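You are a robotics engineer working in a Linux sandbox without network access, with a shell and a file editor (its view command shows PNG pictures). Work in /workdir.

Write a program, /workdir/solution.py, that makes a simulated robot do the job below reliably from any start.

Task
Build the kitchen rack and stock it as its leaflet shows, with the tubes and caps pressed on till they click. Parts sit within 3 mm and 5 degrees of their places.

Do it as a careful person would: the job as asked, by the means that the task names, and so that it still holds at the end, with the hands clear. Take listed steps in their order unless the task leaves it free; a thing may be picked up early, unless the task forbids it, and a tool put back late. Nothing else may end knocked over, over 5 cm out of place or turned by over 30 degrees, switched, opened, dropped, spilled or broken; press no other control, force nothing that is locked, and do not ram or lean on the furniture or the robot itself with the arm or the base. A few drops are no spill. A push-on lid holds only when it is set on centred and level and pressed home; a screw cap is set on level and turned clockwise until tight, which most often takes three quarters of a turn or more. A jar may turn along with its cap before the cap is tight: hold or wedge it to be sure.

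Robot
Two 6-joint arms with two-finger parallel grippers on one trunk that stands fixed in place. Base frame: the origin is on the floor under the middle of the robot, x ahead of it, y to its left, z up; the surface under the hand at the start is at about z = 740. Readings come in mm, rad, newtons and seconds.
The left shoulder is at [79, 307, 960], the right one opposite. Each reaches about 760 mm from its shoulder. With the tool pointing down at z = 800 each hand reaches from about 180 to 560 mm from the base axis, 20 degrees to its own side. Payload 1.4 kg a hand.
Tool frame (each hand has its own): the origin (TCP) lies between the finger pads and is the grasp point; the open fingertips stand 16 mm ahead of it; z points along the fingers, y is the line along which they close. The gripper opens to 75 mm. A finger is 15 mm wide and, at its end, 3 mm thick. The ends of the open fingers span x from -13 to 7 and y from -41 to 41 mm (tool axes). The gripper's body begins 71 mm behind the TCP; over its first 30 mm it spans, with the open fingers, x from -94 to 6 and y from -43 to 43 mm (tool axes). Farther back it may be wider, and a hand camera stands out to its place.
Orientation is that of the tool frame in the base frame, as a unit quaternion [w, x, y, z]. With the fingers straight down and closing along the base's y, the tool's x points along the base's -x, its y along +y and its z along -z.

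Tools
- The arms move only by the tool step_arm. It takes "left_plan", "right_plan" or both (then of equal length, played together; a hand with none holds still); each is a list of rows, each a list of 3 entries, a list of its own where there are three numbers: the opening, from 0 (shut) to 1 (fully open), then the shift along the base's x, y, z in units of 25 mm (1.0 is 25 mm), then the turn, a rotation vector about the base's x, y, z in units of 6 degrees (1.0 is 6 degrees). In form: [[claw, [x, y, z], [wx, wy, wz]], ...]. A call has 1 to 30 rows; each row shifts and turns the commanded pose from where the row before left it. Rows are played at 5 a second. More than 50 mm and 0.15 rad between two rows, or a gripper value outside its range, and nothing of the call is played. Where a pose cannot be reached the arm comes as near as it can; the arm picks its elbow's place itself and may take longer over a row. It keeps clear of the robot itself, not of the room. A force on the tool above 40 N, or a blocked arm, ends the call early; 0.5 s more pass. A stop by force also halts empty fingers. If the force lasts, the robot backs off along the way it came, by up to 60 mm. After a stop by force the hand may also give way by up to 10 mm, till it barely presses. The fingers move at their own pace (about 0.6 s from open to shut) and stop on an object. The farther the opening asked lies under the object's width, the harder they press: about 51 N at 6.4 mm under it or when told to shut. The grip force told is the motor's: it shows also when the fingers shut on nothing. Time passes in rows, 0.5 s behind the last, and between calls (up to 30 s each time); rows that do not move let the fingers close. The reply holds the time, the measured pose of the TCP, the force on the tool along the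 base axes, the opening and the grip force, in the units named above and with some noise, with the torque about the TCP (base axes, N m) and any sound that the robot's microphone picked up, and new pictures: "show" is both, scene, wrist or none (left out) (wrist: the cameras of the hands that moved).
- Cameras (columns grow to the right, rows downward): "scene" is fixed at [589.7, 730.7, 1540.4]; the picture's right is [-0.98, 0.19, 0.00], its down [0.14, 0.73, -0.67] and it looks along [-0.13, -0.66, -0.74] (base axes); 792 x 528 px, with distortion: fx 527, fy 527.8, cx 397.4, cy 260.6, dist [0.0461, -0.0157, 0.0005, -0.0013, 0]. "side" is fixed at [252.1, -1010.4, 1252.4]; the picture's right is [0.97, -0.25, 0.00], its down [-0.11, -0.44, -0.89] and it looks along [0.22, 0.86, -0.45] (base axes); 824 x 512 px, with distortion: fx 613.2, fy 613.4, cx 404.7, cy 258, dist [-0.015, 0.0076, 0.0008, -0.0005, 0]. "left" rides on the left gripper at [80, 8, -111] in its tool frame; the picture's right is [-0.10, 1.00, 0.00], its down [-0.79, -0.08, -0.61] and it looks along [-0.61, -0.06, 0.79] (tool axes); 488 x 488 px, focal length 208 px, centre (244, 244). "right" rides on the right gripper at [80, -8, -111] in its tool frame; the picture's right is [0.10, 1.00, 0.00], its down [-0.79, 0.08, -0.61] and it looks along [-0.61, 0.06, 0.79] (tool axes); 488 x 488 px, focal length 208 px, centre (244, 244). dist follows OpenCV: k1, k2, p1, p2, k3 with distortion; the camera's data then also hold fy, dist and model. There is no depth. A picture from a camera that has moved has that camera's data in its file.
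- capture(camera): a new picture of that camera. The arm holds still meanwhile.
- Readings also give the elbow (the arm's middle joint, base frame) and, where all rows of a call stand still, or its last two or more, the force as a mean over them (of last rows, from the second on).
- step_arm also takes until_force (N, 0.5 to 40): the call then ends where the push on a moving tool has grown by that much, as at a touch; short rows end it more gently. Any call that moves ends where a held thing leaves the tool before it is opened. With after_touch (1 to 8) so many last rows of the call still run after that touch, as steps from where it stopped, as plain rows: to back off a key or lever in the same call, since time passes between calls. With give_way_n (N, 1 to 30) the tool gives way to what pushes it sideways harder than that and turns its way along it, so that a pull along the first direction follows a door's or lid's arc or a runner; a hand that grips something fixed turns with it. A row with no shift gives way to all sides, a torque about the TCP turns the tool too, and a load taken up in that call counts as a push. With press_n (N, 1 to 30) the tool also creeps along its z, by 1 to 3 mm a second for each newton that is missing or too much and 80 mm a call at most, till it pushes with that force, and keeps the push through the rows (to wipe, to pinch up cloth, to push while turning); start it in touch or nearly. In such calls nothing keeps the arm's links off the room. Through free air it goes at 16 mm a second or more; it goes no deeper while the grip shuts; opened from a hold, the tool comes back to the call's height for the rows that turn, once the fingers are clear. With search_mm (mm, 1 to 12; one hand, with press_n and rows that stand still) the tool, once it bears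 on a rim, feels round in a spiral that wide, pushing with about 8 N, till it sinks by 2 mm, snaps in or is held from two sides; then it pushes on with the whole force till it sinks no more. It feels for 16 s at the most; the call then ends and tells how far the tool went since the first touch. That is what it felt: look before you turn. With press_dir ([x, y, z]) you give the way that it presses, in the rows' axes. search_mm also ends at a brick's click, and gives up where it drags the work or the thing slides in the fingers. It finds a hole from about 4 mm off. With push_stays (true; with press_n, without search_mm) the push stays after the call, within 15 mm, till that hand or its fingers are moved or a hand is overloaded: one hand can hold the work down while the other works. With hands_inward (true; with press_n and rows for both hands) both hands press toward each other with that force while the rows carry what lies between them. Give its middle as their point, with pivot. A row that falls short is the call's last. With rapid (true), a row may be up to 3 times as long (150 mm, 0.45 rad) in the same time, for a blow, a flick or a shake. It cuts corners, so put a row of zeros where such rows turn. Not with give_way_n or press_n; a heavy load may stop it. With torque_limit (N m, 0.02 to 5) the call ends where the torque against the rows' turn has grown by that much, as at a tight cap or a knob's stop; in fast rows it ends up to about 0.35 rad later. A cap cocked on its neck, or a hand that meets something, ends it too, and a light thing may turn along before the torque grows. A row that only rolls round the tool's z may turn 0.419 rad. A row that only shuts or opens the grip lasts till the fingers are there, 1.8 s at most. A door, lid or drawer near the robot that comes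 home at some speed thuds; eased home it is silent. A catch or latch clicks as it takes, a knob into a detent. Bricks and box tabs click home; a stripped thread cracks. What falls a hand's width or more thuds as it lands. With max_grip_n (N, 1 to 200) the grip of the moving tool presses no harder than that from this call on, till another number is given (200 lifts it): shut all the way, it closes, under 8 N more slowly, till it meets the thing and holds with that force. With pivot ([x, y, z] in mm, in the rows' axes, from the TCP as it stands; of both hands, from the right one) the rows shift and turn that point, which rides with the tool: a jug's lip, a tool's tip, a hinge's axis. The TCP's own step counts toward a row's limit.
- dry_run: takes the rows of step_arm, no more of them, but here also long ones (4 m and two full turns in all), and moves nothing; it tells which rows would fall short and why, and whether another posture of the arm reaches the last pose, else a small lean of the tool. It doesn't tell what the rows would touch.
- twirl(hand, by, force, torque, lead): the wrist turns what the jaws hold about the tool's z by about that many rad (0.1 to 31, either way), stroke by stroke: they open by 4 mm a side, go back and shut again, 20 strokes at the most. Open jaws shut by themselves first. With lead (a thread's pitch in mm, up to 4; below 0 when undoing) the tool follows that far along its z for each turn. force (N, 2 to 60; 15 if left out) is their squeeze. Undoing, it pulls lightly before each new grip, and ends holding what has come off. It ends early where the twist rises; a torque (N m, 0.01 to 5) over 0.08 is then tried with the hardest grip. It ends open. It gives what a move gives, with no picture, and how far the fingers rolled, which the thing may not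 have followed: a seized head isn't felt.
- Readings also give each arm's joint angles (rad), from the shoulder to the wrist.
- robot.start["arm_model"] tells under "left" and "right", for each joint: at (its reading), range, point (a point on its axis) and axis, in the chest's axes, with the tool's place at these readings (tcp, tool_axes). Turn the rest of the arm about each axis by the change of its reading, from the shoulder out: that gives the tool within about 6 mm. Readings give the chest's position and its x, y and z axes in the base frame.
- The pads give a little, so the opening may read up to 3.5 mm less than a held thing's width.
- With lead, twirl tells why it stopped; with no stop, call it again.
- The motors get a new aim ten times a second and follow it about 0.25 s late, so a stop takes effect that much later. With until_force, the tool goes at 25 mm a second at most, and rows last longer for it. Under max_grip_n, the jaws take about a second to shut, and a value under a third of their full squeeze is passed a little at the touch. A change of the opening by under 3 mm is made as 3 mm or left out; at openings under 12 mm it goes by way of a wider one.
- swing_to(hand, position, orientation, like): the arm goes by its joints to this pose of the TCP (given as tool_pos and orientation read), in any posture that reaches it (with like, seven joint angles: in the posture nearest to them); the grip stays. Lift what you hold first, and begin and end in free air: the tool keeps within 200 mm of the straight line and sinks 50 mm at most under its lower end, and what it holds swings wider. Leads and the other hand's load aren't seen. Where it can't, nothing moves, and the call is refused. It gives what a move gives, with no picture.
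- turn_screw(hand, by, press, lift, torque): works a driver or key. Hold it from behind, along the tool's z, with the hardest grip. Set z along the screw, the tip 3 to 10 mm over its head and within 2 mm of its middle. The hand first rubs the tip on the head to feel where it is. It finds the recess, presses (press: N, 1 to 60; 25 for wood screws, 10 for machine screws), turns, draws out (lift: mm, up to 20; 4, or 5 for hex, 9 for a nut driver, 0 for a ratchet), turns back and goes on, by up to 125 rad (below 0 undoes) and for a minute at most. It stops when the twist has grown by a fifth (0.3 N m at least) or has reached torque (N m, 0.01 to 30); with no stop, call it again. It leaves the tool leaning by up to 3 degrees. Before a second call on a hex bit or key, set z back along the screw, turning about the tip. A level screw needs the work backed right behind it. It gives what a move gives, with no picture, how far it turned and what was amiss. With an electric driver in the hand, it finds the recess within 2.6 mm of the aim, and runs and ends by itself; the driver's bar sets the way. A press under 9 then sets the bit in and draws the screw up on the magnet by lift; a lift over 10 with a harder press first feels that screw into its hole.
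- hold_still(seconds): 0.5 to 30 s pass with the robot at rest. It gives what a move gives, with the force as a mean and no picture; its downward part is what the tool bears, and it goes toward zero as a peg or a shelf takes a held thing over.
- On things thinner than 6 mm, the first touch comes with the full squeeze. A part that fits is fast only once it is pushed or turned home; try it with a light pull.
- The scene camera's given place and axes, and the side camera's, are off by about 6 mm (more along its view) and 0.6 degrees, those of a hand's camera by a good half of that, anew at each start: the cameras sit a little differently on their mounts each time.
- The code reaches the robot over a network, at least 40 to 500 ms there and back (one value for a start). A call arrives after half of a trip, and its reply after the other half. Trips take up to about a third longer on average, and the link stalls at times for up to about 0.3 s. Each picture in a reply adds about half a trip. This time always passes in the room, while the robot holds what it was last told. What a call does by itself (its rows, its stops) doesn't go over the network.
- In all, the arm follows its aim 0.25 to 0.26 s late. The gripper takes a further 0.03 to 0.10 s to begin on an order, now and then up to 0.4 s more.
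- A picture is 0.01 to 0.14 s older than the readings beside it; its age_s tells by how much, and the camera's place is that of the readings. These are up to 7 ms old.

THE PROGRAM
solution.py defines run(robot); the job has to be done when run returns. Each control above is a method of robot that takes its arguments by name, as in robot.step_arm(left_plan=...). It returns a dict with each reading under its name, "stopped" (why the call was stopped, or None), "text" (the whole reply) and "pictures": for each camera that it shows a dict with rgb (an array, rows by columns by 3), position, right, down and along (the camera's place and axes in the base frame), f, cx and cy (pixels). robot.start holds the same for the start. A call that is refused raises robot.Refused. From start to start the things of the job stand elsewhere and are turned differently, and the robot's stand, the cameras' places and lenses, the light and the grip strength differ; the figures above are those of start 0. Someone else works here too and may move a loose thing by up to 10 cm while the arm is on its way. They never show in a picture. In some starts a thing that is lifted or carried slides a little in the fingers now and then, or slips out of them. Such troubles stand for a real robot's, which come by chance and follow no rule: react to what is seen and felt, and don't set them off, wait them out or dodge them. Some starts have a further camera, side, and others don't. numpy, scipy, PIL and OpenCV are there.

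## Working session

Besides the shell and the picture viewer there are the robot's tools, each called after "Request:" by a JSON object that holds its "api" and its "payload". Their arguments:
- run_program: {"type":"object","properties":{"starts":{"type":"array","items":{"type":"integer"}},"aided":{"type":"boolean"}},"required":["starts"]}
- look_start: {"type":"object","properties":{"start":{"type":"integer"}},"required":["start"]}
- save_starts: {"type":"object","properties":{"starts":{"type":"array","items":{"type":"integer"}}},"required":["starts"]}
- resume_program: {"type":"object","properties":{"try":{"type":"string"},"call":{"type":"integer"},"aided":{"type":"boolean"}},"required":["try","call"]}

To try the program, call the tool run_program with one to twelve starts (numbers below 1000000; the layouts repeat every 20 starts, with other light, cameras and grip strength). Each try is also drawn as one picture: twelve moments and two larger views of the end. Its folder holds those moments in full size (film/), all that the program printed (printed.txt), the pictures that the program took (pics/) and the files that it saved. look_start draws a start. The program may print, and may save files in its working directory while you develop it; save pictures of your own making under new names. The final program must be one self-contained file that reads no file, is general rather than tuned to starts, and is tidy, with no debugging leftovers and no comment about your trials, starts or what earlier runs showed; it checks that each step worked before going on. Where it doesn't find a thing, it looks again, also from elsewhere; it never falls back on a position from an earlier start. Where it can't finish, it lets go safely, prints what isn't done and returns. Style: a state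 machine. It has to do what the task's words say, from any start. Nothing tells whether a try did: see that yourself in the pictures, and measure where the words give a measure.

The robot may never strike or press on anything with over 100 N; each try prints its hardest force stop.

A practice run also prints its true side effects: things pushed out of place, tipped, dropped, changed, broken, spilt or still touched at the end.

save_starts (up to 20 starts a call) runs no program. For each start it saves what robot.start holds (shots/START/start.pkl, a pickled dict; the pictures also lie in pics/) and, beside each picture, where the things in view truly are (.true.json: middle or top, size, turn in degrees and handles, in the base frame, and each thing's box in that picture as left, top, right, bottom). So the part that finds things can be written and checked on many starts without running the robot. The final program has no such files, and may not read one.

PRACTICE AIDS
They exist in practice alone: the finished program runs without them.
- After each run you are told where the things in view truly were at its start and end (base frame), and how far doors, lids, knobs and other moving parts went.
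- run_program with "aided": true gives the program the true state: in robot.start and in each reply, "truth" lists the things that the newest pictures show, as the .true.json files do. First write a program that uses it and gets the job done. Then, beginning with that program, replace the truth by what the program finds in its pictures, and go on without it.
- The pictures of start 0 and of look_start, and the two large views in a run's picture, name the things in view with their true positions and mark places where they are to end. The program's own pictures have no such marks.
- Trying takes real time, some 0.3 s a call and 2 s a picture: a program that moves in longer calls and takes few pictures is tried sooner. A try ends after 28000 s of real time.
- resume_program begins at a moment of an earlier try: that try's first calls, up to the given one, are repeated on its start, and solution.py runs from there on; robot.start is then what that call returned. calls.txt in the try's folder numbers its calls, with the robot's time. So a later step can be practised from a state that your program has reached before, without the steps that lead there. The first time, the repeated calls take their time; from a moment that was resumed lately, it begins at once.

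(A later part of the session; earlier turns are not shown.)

```bash
cd /workdir; cat src/p3z_finding.py; cat dev/core.py dev/lab.py dev/det5.py dev/sim0.py solution.py
```

```text
# ---------------------------------------------------------------- finding parts

GRID_STEP = 8
TABLE_GRID = np.mgrid[184:1000:GRID_STEP, -760:820:GRID_STEP, TABLE_Z:TABLE_Z + 1][..., 0].transpose(1, 2, 0)


def family(kind):
    return kind.split()[-1]


def on_table(kind, turn):
    """The pose in which a part that is turned in this way rests on the table, over the origin."""
    lowest = -BASE_PADS if kind == "base" else apply(turn, SHAPES[kind].corners)[:, 2].min()
    return shift(z=TABLE_Z - lowest) @ turn


def ways_to_lie(kind):
    """Poses in which a part can rest, the usual one first."""
    upright, on_its_side = frame(), spin(1, np.pi / 2)
    turns = {"tube": (on_its_side, upright), "cap": (upright, on_its_side)}.get(family(kind), (upright,))
    return [on_table(kind, turn) for turn in turns]


def lying_doubt(kind, pose, across, turn):
    """Doubt in the pose of a part that rests on the table; a round part's turn about its axis is of no account."""
    up = np.abs(pose[2, :3]) > 0.7
    turns = np.where(up, turn, 0.05) * (1, 1, 0.001 if SHAPES[kind].radius < 60 else 1)
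    return np.r_[np.where(up, 0.2, across), turns * DEG]


Verdict = collections.namedtuple("Verdict", "filled worst_filled worst_border in_view")


class Colours:
    """Rates poses of one kind of part in a picture: its colours should fill it and the table's surround it."""

    def __init__(self, picture, kind, covered):
        self.picture, self.shape, self.to_camera = picture, SHAPES[kind], inverse(picture.camera.pose)
        own, chief = picture.likeness(self.shape.colours), picture.likeness(self.shape.colours[:1])
        if family(kind) == "tube":
            own = np.maximum(np.minimum(1 - picture.wood, 1.5 * own ** 0.25), picture.dark)
        self.layers = np.dstack([own, picture.wood, np.ones_like(own), chief]) * ~covered[..., None]
        self.body = self.shape.corners.copy()
        if family(kind) in ("base", "shelf"):
            self.body[:, 2] = np.clip(self.body[:, 2], 0, TRAY_RIM)
        low, high = self.body.min(0), self.body.max(0)
        self.middle, self.half = (low + high) / 2, (high - low) / 2
        self.core = self.middle + np.random.default_rng(0).uniform(-1, 1, (50, 3)) * (self.half - 3)
        corners = block(*zip(low - 3, high + 3)).points
        self.shell = np.vstack([line(p, q, int(norm(q - p) / norm(self.half) * 5) + 1)[0]
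                                for p, q in itertools.combinations(corners, 2) if np.count_nonzero(p - q) == 1])

    def rate(self, poses):
        """A quick rating of many poses, with the part taken as a block."""
        poses = self.to_camera @ poses
        core, shell = (self.picture.lookup(self.layers, apply(poses, points)) for points in (self.core, self.shell))
        eye = inverse(poses)[..., None, :3, 3]
        t = (self.middle + np.array([-1, 1])[:, None, None, None] * self.half - eye) / (self.shell - eye + 1e-9)
        beside = t.min(0).max(-1) > t.max(0).min(-1)
        core, shell = core.mean(-2), (shell * beside[..., None]).sum(-2) / (beside.sum(-1, keepdims=True) + 1e-9)
        filled, bordered = core[:, 0] / (core[:, 2] + 0.02), shell[:, 1] / (shell[:, 2] + 0.02)
        return (filled - 0.2) * bordered * np.minimum((core[:, 2] + shell[:, 2]) / 1.4, 1) * np.minimum(core[:, 3] * 5, 1)

    def outline(self, points):
        """The corners of the pixels' hull, for points given in the camera's axes."""
        return cv2.convexHull(np.float32(self.picture.project(points)))[:, 0].astype(float)

    def judge(self, pose):
        """How well the part's true outline at this pose agrees with the colours."""
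        picture, points = self.picture, apply(self.to_camera @ pose, self.body)
        outline = self.outline(points)
        ahead = np.roll(outline, -1, 0) - outline
        way = np.r_[0, np.cumsum(norm(ahead))]
        at = np.linspace(0, way[-1], 120, endpoint=False)
        edge = np.minimum(np.searchsorted(way, at, "right"), len(ahead)) - 1
        along = unit(ahead[edge])
        rim, out = outline[edge] + along * (at - way[edge])[:, None], along[:, ::-1] * (1, -1)
        inside = rim.mean(0) + (rim - 1.5 * out - rim.mean(0)) * np.array([1, 0.85, 0.6, 0.3])[:, None, None]
        uv = np.concatenate([inside, rim + out * np.array([2.5, 4])[:, None, None]])
        values = picture.sample(self.layers, uv) * ((uv > 0) & (uv < picture.size - 1)).all(-1, keepdims=True)
        core, shell = values[:4].mean(0), values[4:].mean(0)
        sides = np.maximum(out @ around(8)[:, :2].T, 0).T ** 4
        return Verdict(core[:, 0].mean() / (core[:, 2].mean() + 0.02), ((sides @ core[:, 0] + 0.5) / (sides @ core[:, 2] + 0.5)).min(),
                       ((sides @ shell[:, 1] + 0.5) / (sides @ shell[:, 2] + 0.5)).min(), core[:, 2].mean() * (points[:, 2].min() > 15))

    def tube_lengths(self, pose):
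        """For a tube on this pose's axis: from -1 (short) to 1 (long), and the best pose for each kind."""
        gain, found, sums = self.layers[..., 0] - 0.33 * self.layers[..., 2], {}, []
        for kind in ("long tube", "short tube"):
            poses, rated = pose @ shift(z=np.arange(-20, 21, 2.0)), []
            for each in poses:
                mask = np.zeros(gain.shape, np.uint8)
                cv2.fillConvexPoly(mask, np.int32(16 * self.outline(apply(self.to_camera @ each, SHAPES[kind].corners))), 1, shift=4)
                rated.append((gain[mask > 0].sum(), np.count_nonzero(mask)))
            rated = np.array(rated)
            best = (rated[:, 0] - 0.001 * rated[:, 1] * np.abs(np.arange(-10, 11))).argmax()
            found[kind] = poses[best]
            sums.append(rated[best])
        more_gain, more_area = sums[0] - sums[1]
        return np.clip(more_gain / (0.33 * max(more_area, 20)), -1, 1), found

    def guesses(self, rest, most):
        """The likeliest poses of a part that lies in this way, best first."""
        shape, rng = self.shape, np.random.default_rng(0)
        rest = moved(rest, -apply(rest, self.middle[None])[0] * (1, 1, 0))
        step = 1 + int(shape.radius / 70)
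        seeds = TABLE_GRID[::step, ::step].reshape(-1, 3) * (1, 1, 0)
        local = apply(self.to_camera, seeds + apply(rest, self.middle[None]))
        tint = self.picture.lookup(cv2.blur(self.layers, (3 * step ** 2,) * 2), local)
        near_table = self.picture.lookup(cv2.blur(self.layers[..., 1], (40 * step ** 2,) * 2), local)
        seeds = seeds[(tint[:, 0] > 0.4) & (tint[:, 3] > 0.15) & (near_table > 0.1) & (norm(local) < 620)]
        turns = np.arange(12 if shape.radius > 28 or abs(rest[2, 2]) < 0.5 else 1) * np.pi / 12
        places = np.c_[np.repeat(seeds[:, :2], len(turns), 0), np.tile(turns, len(seeds))]

        def posed(places):
            return shift(places[..., 0], places[..., 1]) @ spin(2, places[..., 2]) @ rest

        rating, found = np.concatenate([self.rate(posed(p)) for p in np.array_split(places, len(places) // 1000 + 1)]), []
        while len(found) < most and rating.max(initial=0) > 0.12:
            best = places[rating.argmax()]
            rating[norm(places[:, :2] - best[:2]) < 0.6 * shape.radius] = 0
            for width in (1, 0.7, 0.4, 0.25):
                tries = np.vstack([best, best + rng.normal(size=(100, 3)) * (4 * step, 4 * step, 0.12) * width])
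                rated = self.rate(posed(tries))
                best = tries[rated.argmax()]
            found.append((rated.max(), posed(best)))
        return sorted(found, key=lambda guess: -guess[0])
import glob
for _f in sorted(glob.glob('/workdir/src/p*.py')):
    exec(compile(open(_f).read(),_f,'exec'),globals())
import pickle,sys
sys.path.insert(0,'/workdir/dev')
from mont import mont
np.set_printoptions(precision=2,suppress=True,linewidth=170)
def bright(rgb): return np.clip((rgb[...,::-1]/max(np.percentile(rgb,99),1))**.8*240,0,255).astype('uint8')
def draw(pic,fits,sc=3,crop=True,pad=12):
    im=cv2.resize(bright(pic.rgb),None,fx=sc,fy=sc,interpolation=cv2.INTER_CUBIC);U=[]
    for F in fits:
        if not len(F.outline.points): continue
        uv=F.outline.pixels(F.pose);U.append(uv);met=getattr(F,'met',np.zeros(len(uv)))
        if len(met)!=len(uv): met=np.zeros(len(uv))
        for u,b,m in zip(uv,F.outline.border,met): cv2.circle(im,tuple(np.int32(((u+.5)*sc-.5)*16)),15,((0,255,0) if b else (255,255,0)) if m>.4 else (0,0,255),-1,cv2.LINE_AA,4)
    if crop and U:
        U=np.vstack(U);a=np.int32(np.maximum(U.min(0)-pad,0)*sc);b=np.int32((U.max(0)+pad)*sc);im=im[a[1]:b[1],a[0]:b[0]]
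    return np.ascontiguousarray(im)
"""helpers for experiments"""
from core import *
import core,json,os,time
from truth import truth
def kind_of(t):
    n=t['name']
    if n=='rack shelf': return 'beige shelf' if t['centre'][1]>0 else 'orange shelf'
    return {'rack base':'base','long tube':'long tube','short tube':'short tube','corner cap':'cap','food bag box':'blue box','glove box':'pink box','baking paper box':'yellow box'}.get(n)
def pose_of(t):
    k=kind_of(t);x,y,z=t['centre'];R=spin(2,t['yaw']*DEG)
    if 'tube' in k: return shift(x,y,751)@R@spin(2,np.pi/2)@spin(1,np.pi/2)
    return shift(x,y,740+{'base':3,'beige shelf':12,'orange shelf':12}.get(k,0))@R
def doubt_of(k,a,t):
    if 'tube' in k: return np.array([.2,a,a,t*DEG,.1*DEG,.01*DEG])
    return spread(a,.2,.05,t if k!='cap' else .01)
def start_no(): return int(os.getcwd().split('start')[-1].split('_')[0])
def seed(cell,T,a=1.5,t=1):
    for th in T:
        k=kind_of(th)
        if k: cell.parts.append(Thing(cell.belief,k,SHAPES[k],pose_of(th),doubt_of(k,a,t)))
def part(cell,k): return [p for p in cell.parts if p.kind==k]
class Spy:
    """wraps the robot, logs all replies"""
    def __init__(s,r): s.r=r;s.start=r.start;s.Refused=r.Refused;s.log=[];s.n=0
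    def __getattr__(s,k):
        f=getattr(s.r,k)
        def g(**kw):
            r=f(**kw);s.n+=1;s.last=r;s.log.append((k,kw,r));return r
        return g
def extra(r):
    return ' / '.join(l for l in r['text'].split('\n') if not l.startswith(('left_','right_','chest','t:','left joints','right joints','truth')) and l.strip())[:600]
def say(cell,arm,tag='',goal=None):
    r=cell.robot.last;h=arm.name
    print(f"#{cell.robot.n} t{r['t']} {tag}: pos",arm.pose[:3,3],'' if goal is None else f'miss {arm.pose[:3,3]-goal[:3,3]} {np.degrees(norm(twist_of(inverse(goal)@arm.pose)[3:])):.2f}','lead',(arm.command-arm.reading)[:3,3],'F',arm.force,'w',arm.opening,'g',r[h+'_grasp_force'],r['stopped'] or '',extra(r))
def view_pose(arm,target,R,d,up=22):
    a=(37.7-up)*DEG;return frame(R[:3,:3],target-R[:3,:3]@(np.array([-np.sin(a),0,np.cos(a)])*d+arm.camera.local[:3,3]))
def tr(r,name,near):
    T=[t for t in r.get('truth',[]) if t['name']==name];return min(T,key=lambda t:norm(np.array(t['centre'])-near),default=None)

IN_HAND=np.array([1.2,.25,1.2,.4*DEG,1.5*DEG,.4*DEG])
class Lab:
    def __init__(s,robot,cal=True):
        s.robot=Spy(robot);s.c=c=Cell(s.robot);seed(c,truth(start_no()%20),3,2);s.ims=[];s.base=part(c,'base')[0]
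        for a in c.arms: c.measure(c.picture(robot.start,a.camera),a.fingers)
    def name(s,t): return {'base':'rack base','beige shelf':'rack shelf','orange shelf':'rack shelf','cap':'corner cap','blue box':'food bag box','pink box':'glove box','yellow box':'baking paper box'}.get(t.kind,t.kind)
    def look(s,arm,things,tag,hold=2):
        c=s.c;pic=c.look(arm,hold);FF=[]
        for t in things:
            f=c.measure(pic,t,.4)
            x=tr(s.robot.last,s.name(t),t.place)
            if x and t.parent is None and norm(np.array(x['centre'][:2])-t.place[:2])>14:
                print('MOVED',t.kind,x);P=pose_of(x)
                if P[:3,0]@t.pose[:3,0]<0 and 'tube' not in t.kind: P=P@spin(2,np.pi)
                t.put(P,doubt_of(t.kind,4,2));f=c.measure(pic,t,.4)
            FF.append(f)
        print('  look',tag,*[f"{f.thing.kind} q{f.quality:.2f} s{f.surprise:.1f} {f.step[:3].round(1)} {np.degrees(f.step[3:]).round(1)} |" for f in FF]);s.ims.append(draw(pic,FF,1.3,False)[:460]);cv2.imwrite(f'm{len(s.ims):02d}.png',draw(pic,FF,2,False)[:720]);mont(s.ims[-12:],'m.png',3)
    def truthof(s,*T):
        for t in T:
            x=tr(s.robot.last,s.name(t),t.place);mid=apply(t.pose,((t.shape.low+t.shape.high)/2)[None])[0]
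            print('     truth',t.kind,x and (x['centre'],x['yaw'],x['tilt']),'mine',mid.round(1),round(heading(t.pose[:3,0])/DEG,1),round(np.degrees(np.arccos(abs(t.pose[2,2]))),1))
    def say(s,*a): say(s.c,*a)
    def cal(s,arm):
        c=s.c;o=c.other(arm);c.travel(o,shift(280,480*o.side,1000)@aimed(40*DEG*o.side,0));az0=heading(s.base.place-(60,300*arm.side,0))
        for az,tilt in ((0,20),(-35,45),(25,50)):
            P=view_pose(arm,s.base.place,aimed(az0+az*DEG,tilt*DEG),330)
            if arm.joints(P)[1]<5: continue
            c.travel(arm,P);s.look(arm,[s.base],'cal')
    def plan(s,arm,thing,goal,mounted,extra=0):
        sp=s.c.space(arm,[thing]);G=GRIPS[thing.kind];S=Stance(arm,thing.kind,thing.pose,sp,True);E=Stance(arm,thing.kind,goal,sp,False,mounted)
        cost=S.cost+E.cost+G.costs+extra;g=cost.argmin();T=goal@E.local[g]
        print('grip',g,cost[g],S.cost[g],E.cost[g],'point',G.points[g],'place tool z',T[:3,2],'x',T[:3,0],'pick z',(thing.pose@S.local[g])[:3,2],'opening',S.opening[g]);return S,E,g
    def pick(s,arm,thing,S,g,force=200,lift=50):
        c=s.c;G=GRIPS[thing.kind]
        c.travel(arm,moved(thing.pose@S.local[g],Z*45),claw=S.opening[g]);s.look(arm,[thing],'hover')
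        c.glide(arm,moved(thing.pose@S.local[g],Z*45));c.glide(arm,moved(thing.pose@S.local[g],Z*22));s.look(arm,[thing],'near');s.truthof(thing)
        P=thing.pose@S.local[g];c.glide(arm,P);c.settle(arm,P);s.say(arm,'settled',P)
        c.play(arm,claw=0,hold=3 if force==200 else 7,max_grip_n=force);s.say(arm,'shut',P)
        off=twist_of(inverse(arm.pose)@P)*(1,0,1,0,1,0)
        thing.put(nudge(off)@inverse(G.poses[g]),np.zeros(6),arm);thing.loosen(IN_HAND,G.poses[g]);arm.held=thing
        c.glide(arm,moved(arm.pose,Z*lift));s.look(arm,[thing],'lifted');s.truthof(thing);s.say(arm,'lifted')

def jac(side,q,point):
    """columns: twist (velocity of point, angular) per joint"""
    Ls=link_frames(side,q);cols=[]
    for T,k,s in zip(Ls,(2,1,1,1,0,2),(-side,1,1,1,side,side)):
        a=s*T[:3,k];cols.append(np.r_[np.cross(a,point-T[:3,3]),a])
    return np.array(cols).T
def rec(b,arm):
    r=b.robot.last;q=joints_for(arm.side,arm.reading)[0];qc=joints_for(arm.side,arm.command)[0]
    tau=jac(arm.side,q,arm.reading[:3,3]).T@np.r_[arm.force,1000*np.array(r[arm.name+'_torque'])]/1000
    print('   REC',*np.round(qc-q,5),*np.round(tau,4))
def quiet(): sys.stdout=open('log.txt','w',buffering=1)
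def diagonal(c,box,space,depth=33,rhos=(14,18,22,26,30)):
    """least rolled reachable grip"""
    best=None
    for rho in rhos:
        rows=[]
        for sr,lam,flip,at in itertools.product((1,-1),np.arange(-45,46,5),(0,np.pi),(0,15,-15,30,-30)):
            R=spin(0,sr*rho*DEG)@spin(1,-lam*DEG)@FINGERS_DOWN@spin(2,flip)
            low=min((R[:3,:3]@np.array([x,y,16]))[2] for x in (-4.7,7) for y in (28,-28));low2=min((R[:3,:3]@np.array([x,y,16]))[2] for x in (-4.7,7) for y in (40,-40))
            tipmid=R[:3,:3]@np.array([1,0,16.])
            p=np.array([at-tipmid[0],-tipmid[1],2.5-low2]);rows.append((frame(R[:3,:3],p),abs(lam)/30+abs(at)/20,(sr*rho,lam,flip,at)))
        L=np.array([r[0] for r in rows])
        for arm in c.arms:
            h=hazard(arm,box.pose@L,75,56,space,Space([(box.shape,box.pose)]))+[r[1] for r in rows]
            i=h.argmin()
            if np.isfinite(h[i]): print('diag',arm.name,h[i],rows[i][2]);best=min(best or (1e9,),(h[i]+rho/6,arm,L[i]),key=lambda t:t[0])
    return best
def trial(b,arm,thing,local,opening,tag,force=200,lifts=(10,25,45,80)):
    c=b.c;print('=====',tag,'slack',arm.joints(thing.pose@local)[1])
    c.travel(arm,moved(thing.pose@local,Z*45),claw=opening);b.look(arm,[thing],'hover')
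    c.glide(arm,moved(thing.pose@local,Z*25));b.look(arm,[thing],'near')
    P=thing.pose@local;c.glide(arm,moved(P,Z*5),hold=1);c.glide(arm,P,hold=1);c.settle(arm,P,1.2,2)
    c.play(arm,claw=0,hold=3 if force==200 else 7,max_grip_n=force);b.say(arm,'shut',P);cmd=arm.command
    for h in lifts:
        c.play(arm,blend(arm.command,moved(cmd,Z*h),4),hold=3,show='wrist');x=tr(b.robot.last,b.name(thing),thing.place)
        print('   lift',h,'z',round(arm.pose[2,3]-P[2,3],1),'w',arm.opening,'F',arm.force,'M',b.robot.last[arm.name+'_torque'],x and (x['centre'],x['yaw'],x['tilt'],x['foot_top_z']),b.robot.last.get('heard',''))
    c.play(arm,blend(arm.command,cmd,8),hold=1);c.play(arm,claw=opening,hold=2);c.glide(arm,moved(arm.pose,Z*50),show='wrist')
    x=tr(b.robot.last,b.name(thing),thing.place);print('   after',x and (x['centre'],x['yaw'],x['tilt']))
    if x:
        P=pose_of(x)
        if P[:3,0]@thing.pose[:3,0]<0: P=P@spin(2,np.pi)
        thing.put(P,doubt_of(thing.kind,3,2))
from lab import *
def align(c,T):
    """rigid planar transform truth -> belief, from big parts"""
    A=[];B=[]
    for t in T:
        k=kind_of(t);m=[p for p in c.parts if p.kind==k and p.parent is None]
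        if k and SHAPES[k].radius>60 and m and norm(m[0].place-pose_of(t)[:3,3])<50: A.append(pose_of(t)[:2,3]);B.append(m[0].place[:2])
    if len(A)<2: return np.eye(4)
    A,B=np.array(A),np.array(B);a,b=A-A.mean(0),B-B.mean(0);th=np.arctan2((a[:,0]*b[:,1]-a[:,1]*b[:,0]).sum(),(a*b).sum())
    return shift(*B.mean(0))@spin(2,th)@shift(*-A.mean(0))
def report(c,T):
    M=align(c,T);out=[f'off {(apply(M,np.array([[500,0,0.]]))[0,:2]-(500,0)).round()} {heading(M[:3,0])/DEG:.1f}'];used=set();D=[]
    for t in T:
        k=kind_of(t)
        if not k: continue
        P=M@pose_of(t);near=min(c.parts,key=lambda p:norm(p.place-P[:3,3]));d=norm(near.place-P[:3,3])
        if d>25: out.append(f'MISS {k} {P[:2,3].round()}');continue
        used.add(near);D.append(d)
        if near.kind!=k or not near.sure or d>6: out.append(f'{k}{"" if near.kind==k else "->"+near.kind} d{d:.0f} n{near.sightings} l{near.longness:.1f}')
    return '; '.join(out+[f'med {np.median(D):.1f}']+[f'extra {p.kind} {p.place[:2].round()} n{p.sightings} l{p.longness:.1f}' for p in c.parts if p not in used])
if __name__=='__main__':
  for s in map(int,sys.argv[1:]):
    k=pickle.load(open(f'/workdir/runs/018_start{s}/log.pkl','rb'))
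    class Rb: start=k[0]
    c=Scout(Rb);T=truth(s%20);t0=time.time()
    for i in range(2,10):
        for a in c.arms: a.read(k[i])
        c.scan(c.picture(k[i],c.arms[i>=6].camera))
    print(s,round(time.time()-t0),report(c,T))
from lab import *
def world(s):
    class R: start=pickle.load(open(f'/workdir/shots/{s}/start.pkl','rb'))
    c=Scout(R);T=truth(s)
    def add(k,P): p=Part(c.belief,k,P);p.sightings=3;p.longness=1;c.parts.append(p)
    for t in T:
        if kind_of(t): add(kind_of(t),pose_of(t))
    b=part(c,'base')[0].place;rng=np.random.default_rng(s)
    for k in ('short tube','cap'):
        while 1:
            P=shift(rng.uniform(270,560),b[1]+rng.uniform(-420,0 if k!='cap' else 200))@spin(2,rng.uniform(0,3.14))@ways_to_lie(k)[0]
            if clearance(c.space(),SHAPES[k],P)>20: add(k,P);break
    G=TABLE_GRID;c.bare=1.*((G[...,1]<b[1]+560)&(G[...,1]>-650)&(G[...,0]<b[0]+420)&~((G[...,0]>max(b[0]+200,part(c,'yellow box')[0].place[0]+45))&(abs(G[...,1]-b[1])<215)));c.map_table()
    for a in c.arms: a.q=a.joints(a.berth)[0]
    return c
def plot(c,site=None,s=''):
    im=np.full((215,350,3),255,'uint8');px=lambda p:np.int32(np.c_[175-p[:,1]/4,(950-p[:,0])/4])
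    for t in c.parts:
        H=cv2.convexHull(px(apply(t.pose,t.shape.corners)));cv2.fillConvexPoly(im,H,{'base':(60,160,60),'beige shelf':(170,200,210),'orange shelf':(40,130,240),'cap':(0,120,0),'blue box':(220,120,40),'pink box':(200,120,240),'yellow box':(0,210,230)}.get(t.kind,(90,90,90)))
    cv2.putText(im,str(s),(5,20),0,.6,(0,0,0));cv2.rectangle(im,(0,0),(349,214),(0,0,0));return im
if __name__=='__main__':
  for s in map(int,sys.argv[1:]):
    c=world(s);P=Planner(c);t=time.time();P.choose_site();out=[f'{s}: site {P.site[:2,3]} {heading(P.site[:3,0])/DEG:.0f}']
    def do(m,tag):
        if m is None or not np.isfinite(m.cost): out.append(tag+' FAIL');return False
        if m.tray is None: m.part.local=m.goal
        else: m.part.local=shift(*m.place);m.part.parent=m.tray
        out.append(f'{tag}{m.arm.name[0].upper()}{m.cost:.0f}');return True
    nm=lambda p:p.kind[:2]
    for p in P.in_the_way(SHAPES['base'],P.site[None],18): do(P.put_aside(p),'>'+nm(p))
    do(P.set_base(),'base')
    for p in sorted(P.awkward(),key=lambda p:p.shape.radius):
        m=P.put_aside(p)
        if m is None and 'box' in p.kind:
            w=P.tow(p)
            if w is None: out.append('TOW FAIL');continue
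            for o in P.in_the_way(p.shape,w.swept,14):
                if o is not p: do(P.put_aside(o,[(p.shape,x) for x in w.swept[::3]]),'>>'+nm(o))
            H=p.pose@w.hook;out.append(f'tow{w.arm.name[0].upper()} t{np.degrees(np.arccos(-H[2,2])):.0f} sl{w.arm.joints(H)[1]:.0f} o{w.hook[0,3]:.0f} l{norm(w.way):.0f}');p.local=w.swept[-1]
            if p not in P.awkward(): continue
            m=P.put_aside(p)
        do(m,f'+{nm(p)}({P.checked[p][1]:.0f})')
    cv2.imwrite(f'/tmp/sim{s:02d}.png',plot(c,s=s));out.append('|')
    while P.next_step():
        if not do(P.mount(),''): out.append(P.next_step()[0]);break
    print(*out,f'{time.time()-t:.0f}s',flush=True)
import sys
sys.path.insert(0,'/workdir/dev')
from det5 import *
def run(robot):
    quiet();robot=Spy(robot);c=Scout(robot);keep=[robot.start];scan=c.scan;T=truth(start_no()%20)
    def s2(p,odd=False):
        keep.append((p.camera.kind,robot.last));scan(p,odd);print(len(keep)-1,robot.last['t'],p.camera.kind,p.camera.place.round(),p.camera.pose[:3,2],[k[:7] for k in c.lacking()])
    c.scan=s2
    c.floor=TABLE_Z+60
    try: c.overview();c.survey();c.map_table();cv2.imwrite("bare.png",np.hstack([c.bare*255,c.to_edge*2,c.to_unseen+60])[::-1,::-1].clip(0,255))
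    finally: pickle.dump(keep,open('log.pkl','wb'))
    print('RESULT',len(keep)-1,robot.last['t'],c.lacking(),report(c,T))
```

```bash
cd /workdir; ls runs; ls runs/020*; for d in runs/01[0-7]*; do echo $d; done; cat runs/012*/solution.py 2>/dev/null | head -120
```

```text
002_start7
003_start0
004_start0
005_start0
005_start1
005_start2
006_start0
007_start1
008_start1
009_start1
010_start1
011_start9
012_start9
013_start29
013_start9
014_start9
015_start9
016_start19
017_start19
018_start113
018_start139
018_start22
018_start43
018_start66
018_start88
019_start10
019_start11
019_start15
019_start16
019_start17
019_start4
019_start5
019_start8
020_start10
020_start15
020_start16
020_start8
runs/020_start10:
bare.png
calls.txt
film
film.png
log.pkl
log.txt
pics
printed.txt
solution.py

runs/020_start15:
bare.png
calls.txt
film
film.png
log.pkl
log.txt
pics
printed.txt
solution.py

runs/020_start16:
bare.png
calls.txt
film
film.png
log.pkl
log.txt
pics
printed.txt
solution.py

runs/020_start8:
bare.png
calls.txt
film
film.png
log.pkl
log.txt
pics
printed.txt
solution.py
runs/010_start1
runs/011_start9
runs/012_start9
runs/013_start29
runs/013_start9
runs/014_start9
runs/015_start9
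runs/016_start19
runs/017_start19
import sys
sys.path.insert(0,'/workdir/dev')
from lab import *
def run(robot):
    b=Lab(robot);c=b.c;L,R=c.arms;base=b.base;robot=b.robot;b.cal(L)
    left=part(c,'long tube')
    for n,peg in enumerate((1,2,0)):
        goal=lambda:base.pose@shift(*PEGS[peg]+Z*60.5);print('goal',goal()[:3,3])
        plans=[(t,*b.plan(L,t,goal(),True)) for t in left]
        tube,S,E,g=min(plans,key=lambda p:p[1].cost[p[3]]+p[2].cost[p[3]]);left.remove(tube)
        b.pick(L,tube,S,g)
        T=lambda h:moved(goal()@E.turn[g]@inverse(tube.local),Z*h)
        c.travel(L,T(45));b.look(L,[base,tube],'above');b.truthof(tube)
        c.glide(L,T(24));b.look(L,[base,tube],'above2')
        c.glide(L,T(18));c.settle(L,T(18));b.say(L,'ready',T(18));b.look(L,[base,tube],'ready');b.truthof(tube)
        if n==0:
            for h in (12,8,4,0,-4,-8,-12,-16,-20,-24):
                c.play(L,[moved(L.command,-Z*(6 if h==12 else 4))],hold=2,show='wrist' if h%8==0 else 'none');b.say(L,f'down {h}',T(0))
                if h%8==0: b.truthof(tube,base)
                if robot.last['stopped']: break
        elif n==1:
            c.play(L,hold=10,press_n=25,press_dir=[0,0,-1],search_mm=5,show='wrist');b.say(L,'search',T(0));b.truthof(tube,base);print(robot.last.keys())
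        else:
            c.glide(L,T(10),hold=1);b.say(L,'in',T(0))
            c.play(L,hold=15,press_n=25,press_dir=[0,0,-1],show='wrist');b.say(L,'press',T(0));b.truthof(tube,base)
        b.look(L,[base,tube],'pressed');b.say(L,'looked');c.play(L,[L.reading],hold=1);b.say(L,'eased')
        c.play(L,claw=40,hold=2);L.held=None;tube.put(inverse(base.pose)@goal()@E.turn[g],spread(.3,3,.5,.01),base)
        c.glide(L,moved(L.pose,Z*45));b.look(L,[base,tube],'released');b.truthof(tube,base)
```

View /workdir/start0/pics/000_scene.png

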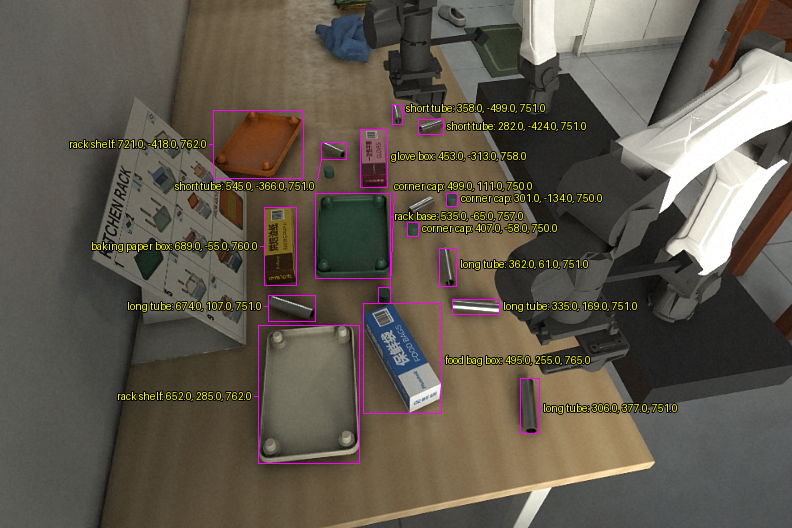

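```bash
cd /workdir; cat runs/013_start9/solution.py; echo ------; cat runs/017_start19/solution.py; echo; grep -v REC runs/013_start29/printed.txt | cut -c1-220 | head -60
```

```text
import sys
sys.path.insert(0,'/workdir/dev')
from lab import *
K=np.array([80,80,80,40,15,15.])
def run(robot):
    b=Lab(robot);c=b.c;L,R=c.arms;base=b.base;robot=b.robot;b.cal(L)
    left=part(c,'long tube')
    for n,peg in enumerate((1,2)):
        goal=lambda:base.pose@shift(*PEGS[peg]+Z*60.5);print('goal',goal()[:3,3])
        plans=[(t,*b.plan(L,t,goal(),True)) for t in left]
        tube,S,E,g=min(plans,key=lambda p:p[1].cost[p[3]]+p[2].cost[p[3]]);left.remove(tube)
        b.pick(L,tube,S,g)
        T=lambda h:moved(goal()@E.turn[g]@inverse(tube.local),Z*h)
        c.travel(L,T(45));b.look(L,[base,tube],'above')
        c.glide(L,T(24));b.look(L,[base,tube],'above2')
        c.glide(L,T(18));c.settle(L,T(18));b.look(L,[base,tube],'ready')
        c.glide(L,T(8),hold=1);c.glide(L,T(1.5),hold=2);b.say(L,'on',T(0));rec(b,L)
        q0=joints_for(1,L.command)[0];J=jac(1,L.q,(L.reading@tube.local)[:3,3])
        for F in (5,10,14,18,22,26,30,34):
            c.play(L,[link_frames(1,q0+J[:3].T@(-Z*F)/1000/K)[-1]],hold=3,show='wrist' if F in(14,26) else 'none');b.say(L,f'F{F}',T(0));rec(b,L)
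            if F in(14,26): b.truthof(tube,base)
            if robot.last['stopped'] or 'snap' in robot.last['text']: print(robot.last.keys());break
        c.play(L,blend(L.command,link_frames(1,q0)[-1],3),hold=1);b.say(L,'eased',T(0));rec(b,L)
        b.look(L,[base,tube],'pressed');b.truthof(tube,base)
        c.play(L,claw=40,hold=2);L.held=None;tube.put(inverse(base.pose)@goal()@E.turn[g],spread(.3,3,.5,.01),base)
        c.glide(L,moved(L.pose,Z*45));b.look(L,[base,tube],'released');b.truthof(tube,base)
------
import sys
sys.path.insert(0,'/workdir/dev')
from lab import *
K=np.array([300,320,300,15,15,15.])
def run(robot):
    quiet();b=Lab(robot);c=b.c;L,R=c.arms;base=b.base;robot=b.robot;b.cal(L)
    goal=shift(255,20,743)@spin(2,-np.pi/2)
    S,E,g=b.plan(L,base,goal,False);b.pick(L,base,S,g,lift=70)
    T=lambda h:moved(goal@E.turn[g]@inverse(base.local),Z*h)
    c.travel(L,T(45));b.look(L,[base],'above');b.truthof(base)
    c.glide(L,T(10));b.look(L,[base],'low');c.glide(L,T(-1),hold=1);b.say(L,'down',T(0))
    P=base.pose;c.play(L,claw=20,hold=2);L.held=None;base.put(goal@E.turn[g],doubt_of('base',3,2))
    c.glide(L,moved(L.pose,Z*60));b.look(L,[base],'released');b.truthof(base)
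    box=part(c,'yellow box')[0];az=heading(box.place-(60,300,0))
    c.travel(L,view_pose(L,box.place,aimed(az,20*DEG),330),claw=0);b.look(L,[box],'far')
    c.travel(L,view_pose(L,box.place,aimed(az,45*DEG),260));b.look(L,[box],'far');b.truthof(box)
    def lead(cmd,F):
        q=joints_for(1,cmd)[0];return link_frames(1,q+jac(1,q,apply(cmd,np.array([[7,0,16.]]))[0])[:3].T@F/1000/K)[-1]
    for tag,off,F,roll,dz in (('top 9',8,9,0,0),('top 14',8,14,0,0),('hook',36,2,1,-6),('hook',36,2,1,-6)):
        out=box.pose[:3,1]*np.sign(box.pose[0,1])
        at=apply(box.pose,np.array([[25,0,40.],[-25,0,40]]));at=at[norm(at-(60,300,0)).argmin()]+out*off+Z*dz;az=heading(at-(60,300,0))
        if roll:
            Rr=aimed(az,58*DEG)@spin(2,-np.pi/2);P=frame(Rr[:3,:3],at-Rr[:3,:3]@(1,0,16))
        else:
            Rr=aimed(az,48*DEG);P=frame(Rr[:3,:3],at-Rr[:3,:3]@(7,0,16))
        print('=====',tag,'slack',L.joints(P)[1])
        c.travel(L,moved(P,Z*30));b.look(L,[box],'hover');c.glide(L,moved(P,Z*8));c.glide(L,P,hold=1);b.say(L,'touch',P)
        cmd=L.command;d=-np.array([np.cos(az),np.sin(az),0]);F=-Z*F
        c.play(L,[lead(cmd,F/2),lead(cmd,F)],hold=1);b.say(L,'pressed',P)
        for i in range(2 if roll else 1):
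            rows=[lead(moved(cmd,d*5*k),F) for k in range(1,6)];cmd=moved(cmd,d*25)
            c.play(L,rows,hold=1,show='wrist');b.say(L,'dragged',P);b.truthof(box)
        c.play(L,[cmd,moved(cmd,Z*20),moved(cmd,Z*50)],hold=1,show='wrist');b.truthof(box)
        x=tr(robot.last,b.name(box),box.place);box.put(pose_of(x),doubt_of('box',3,2));b.look(L,[box],'after')
    goal=shift(450,200,740)@spin(2,-np.pi/4)
    S,E,g=b.plan(L,box,goal,False);b.pick(L,box,S,g,force=8)
    c.play(L,hold=10,show='wrist');b.look(L,[box],'held');b.truthof(box)
    for f in (15,25):
        c.play(L,claw=0,hold=7,max_grip_n=f);b.say(L,f'grip {f}')
    T=lambda h:moved(goal@E.turn[g]@inverse(box.local),Z*h)
    c.glide(L,T(10));b.look(L,[box],'low');c.glide(L,T(-1),hold=1);b.say(L,'down',T(0));c.play(L,claw=75,hold=2);L.held=None;box.put(goal@E.turn[g],doubt_of('box',3,2))
    c.glide(L,moved(L.pose,Z*60));b.look(L,[box],'released');b.truthof(box)

  look cal base q0.85 s1.4 [ 1.7 -4.6 -5.4] [-2.  -1.1  0.3] |
  look cal base q0.74 s1.4 [ 1.3  2.  -2.2] [-0.   0.3  0.1] |
  look cal base q0.76 s0.9 [ 1.3  0.7 -1.1] [ 0.  -0.5 -0.1] |
goal [609.88 206.54 803.49]
grip 1 0.6166666666666667 0.0 0.0 point [ 0.   0.  18.5] place tool z [ 0.3  -0.83 -0.47] x [-0.16  0.44 -0.88] pick z [-0.3   0.36 -0.88] opening 40.0
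grip 0 0.0 0.0 0.0 point [0. 0. 0.] place tool z [ 0.3  -0.83 -0.47] x [-0.16  0.44 -0.88] pick z [ 0.02  0.47 -0.88] opening 40.0
grip 0 inf inf 0.0 point [0. 0. 0.] place tool z [ 0.3  -0.83 -0.47] x [-0.16  0.44 -0.88] pick z [0. 0. 0.] opening 0.0
grip 14 2.1798412766010147 1.5052616468831936 0.6745796297178209 point [0. 0. 0.] place tool z [ 0.26 -0.72 -0.64] x [ 0.22 -0.6   0.77] pick z [ 0.26 -0.59 -0.77] opening 55.0
  look hover long tube q0.59 s2.1 [-3.5 -0.7 -7. ] [ 0.3  0.4 -0.1] |
  look near long tube q0.55 s0.4 [-0.1  0.  -0.3] [-0.1 -0.  -0. ] |
     truth long tube ([244.0, 342.0, 751.0], -140.0, 90) mine [242.1 344.1 751. ] -50.3 90.0
#17 t36.2 settled: pos [256.76 326.9  758.57] miss [ 0.57 -0.2  -0.79] 0.33 lead [-1.45 -1.1   1.06] F [-1.7  0.7 -0.1] w 39.9 g 0.2  
#18 t37.9 shut: pos [256.65 326.64 758.81] miss [ 0.46 -0.47 -0.56] 0.40 lead [-0.95 -0.7   0.86] F [ 1.61 -0.28 -0.12] w 20.5 g 54.3  
  look lifted long tube q0.75 s1.1 [ 1.   0.1 -0.5] [-0.2 -0.4  0. ] |
     truth long tube ([243.0, 342.0, 799.0], -140.0, 90) mine [241.5 344.7 798.3] -16.1 89.4
#20 t41.2 lifted: pos [256.33 326.88 807.04]  lead [-1.26 -0.94  2.55] F [ 0.05  0.03 -3.04] w 20.5 g 54.0  
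  look above base q0.78 s2.9 [ 0.4 -2.3 -1.1] [ 0.8 -0.1 -0. ] | long tube q0.68 s1.6 [-0.  -0.3 -0. ] [-0.   0.3 -0. ] |
  look above2 base q0.74 s1.5 [-0.2 -0.   0.6] [ 0.3 -0.1  0.1] | long tube q0.56 s1.2 [-0.  -0.2 -0.1] [-0.  -0.1 -0. ] |
  look ready base q0.72 s0.6 [-0.  -0.1  0.2] [-0.   0.1  0. ] | long tube q0.57 s1.1 [-0.  -0.1 -0. ] [ 0.1 -0.3 -0. ] |
#28 t58.3 on: pos [607.23 212.75 829.61] miss [-0.39 -0.58  2.87] 0.30 lead [ 1.1  0.3 -2.4] F [-3.1  0.   1.2] w 20.5 g 54.3  
#29 t59.5 F5: pos [606.23 212.68 824.06] miss [-1.39 -0.65 -2.68] 1.55 lead [ -8.04   3.88 -24.16] F [-3.6  3.8 15.3] w 20.5 g 54.0  
#30 t60.8 F10: pos [604.28 210.88 817.31] miss [-3.34 -2.45 -9.43] 4.58 lead [-18.01   9.74 -44.05] F [-5.   6.2 25.8] w 20.5 g 53.8  heard: snap
dict_keys(['stopped', 'text', 't', 'left_tool_pos', 'left_orientation', 'left_ft_force', 'left_torque', 'left_gripper_width', 'left_grasp_force', 'left_joint angles', 'left_elbow', 'right_tool_pos', 'right_orientation', 
#31 t62.4 eased: pos [608.05 211.76 828.29] miss [ 0.43 -1.57  1.55] 2.25 lead [-0.2  1.5 -2. ] F [-0.6  2.1 -0.5] w 20.5 g 53.9  
  look pressed base q0.70 s3.1 [ 1.5 -0.2  2.1] [-0.2  0.5 -0. ] | long tube q0.56 s2.8 [-0.3 -0.2  0.2] [ 0.  0. -0.] |
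     truth long tube ([608.0, 205.0, 805.0], 124.0, 179) mine [611.  204.8 803.8] -70.4 2.4
     truth base ([551.0, 109.0, 759.0], -90.0, 1) mine [553.9 108.2 759. ] -89.9 0.0
  look released base q0.69 s3.1 [ 0.3  0.5 -1.6] [ 0.7 -0.  -0.2] | long tube q0.52 s0.7 [-0.3  0.   1.1] [-0.  -0.1  0. ] |
     truth long tube ([607.0, 206.0, 804.0], 124.0, 180) mine [610.6 205.5 804.6] -69.8 0.1
     truth base ([551.0, 110.0, 757.0], -90.0, 0) mine [554.  108.2 759. ] -89.8 0.0
goal [496.59 204.95 803.42]
grip 0 0.0 0.0 0.0 point [0. 0. 0.] place tool z [ 0.   -0.88 -0.47] x [-0.    0.47 -0.88] pick z [ 0.02  0.47 -0.88] opening 40.0
grip 0 0.0 0.0 0.0 point [0. 0. 0.] place tool z [ 0.   -0.88 -0.47] x [-0.    0.47 -0.88] pick z [-0.39  0.26 -0.88] opening 40.0
grip 13 1.5045392806143176 1.5 0.004539280614317611 point [0. 0. 0.] place tool z [ 0.15 -0.85 -0.5 ] x [ 0.09 -0.49  0.87] pick z [ 0.2  -0.46 -0.87] opening 55.0
  look hover long tube q0.50 s1.2 [-0.8  2.6 -3. ] [-0.2  0.2  0.1] |
  look near long tube q0.47 s0.8 [ 0.2 -0.  -0.6] [-0.1  0.1 -0. ] |
     truth long tube ([379.0, 355.0, 751.0], 177.0, 90) mine [380.6 356.8 751. ] 87.2 90.0
#45 t88.7 settled: pos [383.47 352.91 760.99] miss [ 3.03 -0.3   1.65] 0.80 lead [-1.18 -0.56 -0.4 ] F [-2.8  1.8  1.8] w 39.5 g 0.0  
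#46 t90.4 shut: pos [383.19 352.96 761.1 ] miss [ 2.75 -0.25  1.75] 0.69 lead [-0.98 -0.76 -0.5 ] F [-3.13  1.33  1.89] w 20.9 g 54.0  
  look lifted long tube q0.73 s2.2 [ 1.6  0.1 -0.2] [-0.1 -2.7  0. ] |
     truth long tube ([383.0, 354.0, 798.0], -3.0, 90) mine [382.1 356.3 796. ] -89.5 87.4
#48 t93.7 lifted: pos [381.91 352.41 807.46]  lead [-0.07  0.07  2.17] F [ 0.53  0.2  -3.39] w 20.9 g 54.0  
  look above base q0.73 s1.1 [-0.5 -1.5 -1.4] [-0.4  0.2  0.1] | long tube q0.68 s1.6 [-0.3  0.  -0.2] [-0.2 -0.   0. ] |
  look above2 base q0.74 s1.6 [-0.7  0.3 -0.6] [ 0.1 -0.  -0.1] | long tube q0.62 s0.6 [-0.1  0.  -0.1] [-0. -0.  0.] |
  look ready base q0.66 s1.1 [-0.3  0.3  0.4] [ 0.2 -0.1  0. ] | long tube q0.58 s0.4 [-0. -0. -0.] [ 0.  -0.2 -0. ] |
#57 t111.8 on: pos [496.38 214.96 809.9 ] miss [ 0.73 -0.73  1.83] 0.87 lead [-0.01  1.55 -2.36] F [-5.9 -1.5  2. ] w 20.9 g 53.9  
#58 t113.1 F5: pos [494.54 213.45 805.9 ] miss [-1.11 -2.24 -2.18] 2.11 lead [ -7.29   5.91 -16.02] F [ 3.8  6.  14.7] w 20.9 g 53.6  
#59 t114.4 F10: pos [492.1  213.27 800.91] miss [-3.55 -2.41 -7.16] 3.08 lead [-14.19  11.03 -28.37] F [-0.1  9.  25.7] w 20.9 g 54.4  heard: snap
dict_keys(['stopped', 'text', 't', 'left_tool_pos', 'left_orientation', 'left_ft_force', 'left_torque', 'left_gripper_width', 'left_grasp_force', 'left_joint angles', 'left_elbow', 'right_tool_pos', 'right_orientation', 
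#60 t116.1 eased: pos [495.83 213.56 807.62] miss [ 0.19 -2.12 -0.45] 1.79 lead [ 0.19  2.85 -1.36] F [ 0.8  2.9 -0.9] w 20.9 g 54.0  
  look pressed base q0.62 s2.6 [ 0.9 -1.4 -0.7] [ 0.2  0.3 -0.5] | long tube q0.59 s1.1 [-0.  -0.   0.1] [-0.  -0.1  0. ] |
     truth long tube ([495.0, 204.0, 804.0], 66.0, 179) mine [496.5 203.1 803.9] -89.3 1.9
     truth base ([551.0, 108.0, 758.0], -90.0, 0) mine [553.  107.9 758.9] -89.8 0.0
  look released base q0.68 s1.7 [ 0.5 -0.7 -0.4] [-0.1 -0.3 -0.1] | long tube q0.59 s1.5 [0.2 0.6 0.6] [-0.3  0.3 -0. ] |
     truth long tube None mine [495.9 204.7 803.9] -89.8 0.4
     truth base None mine [553.  107.9 758.9] -89.8 0.0
```

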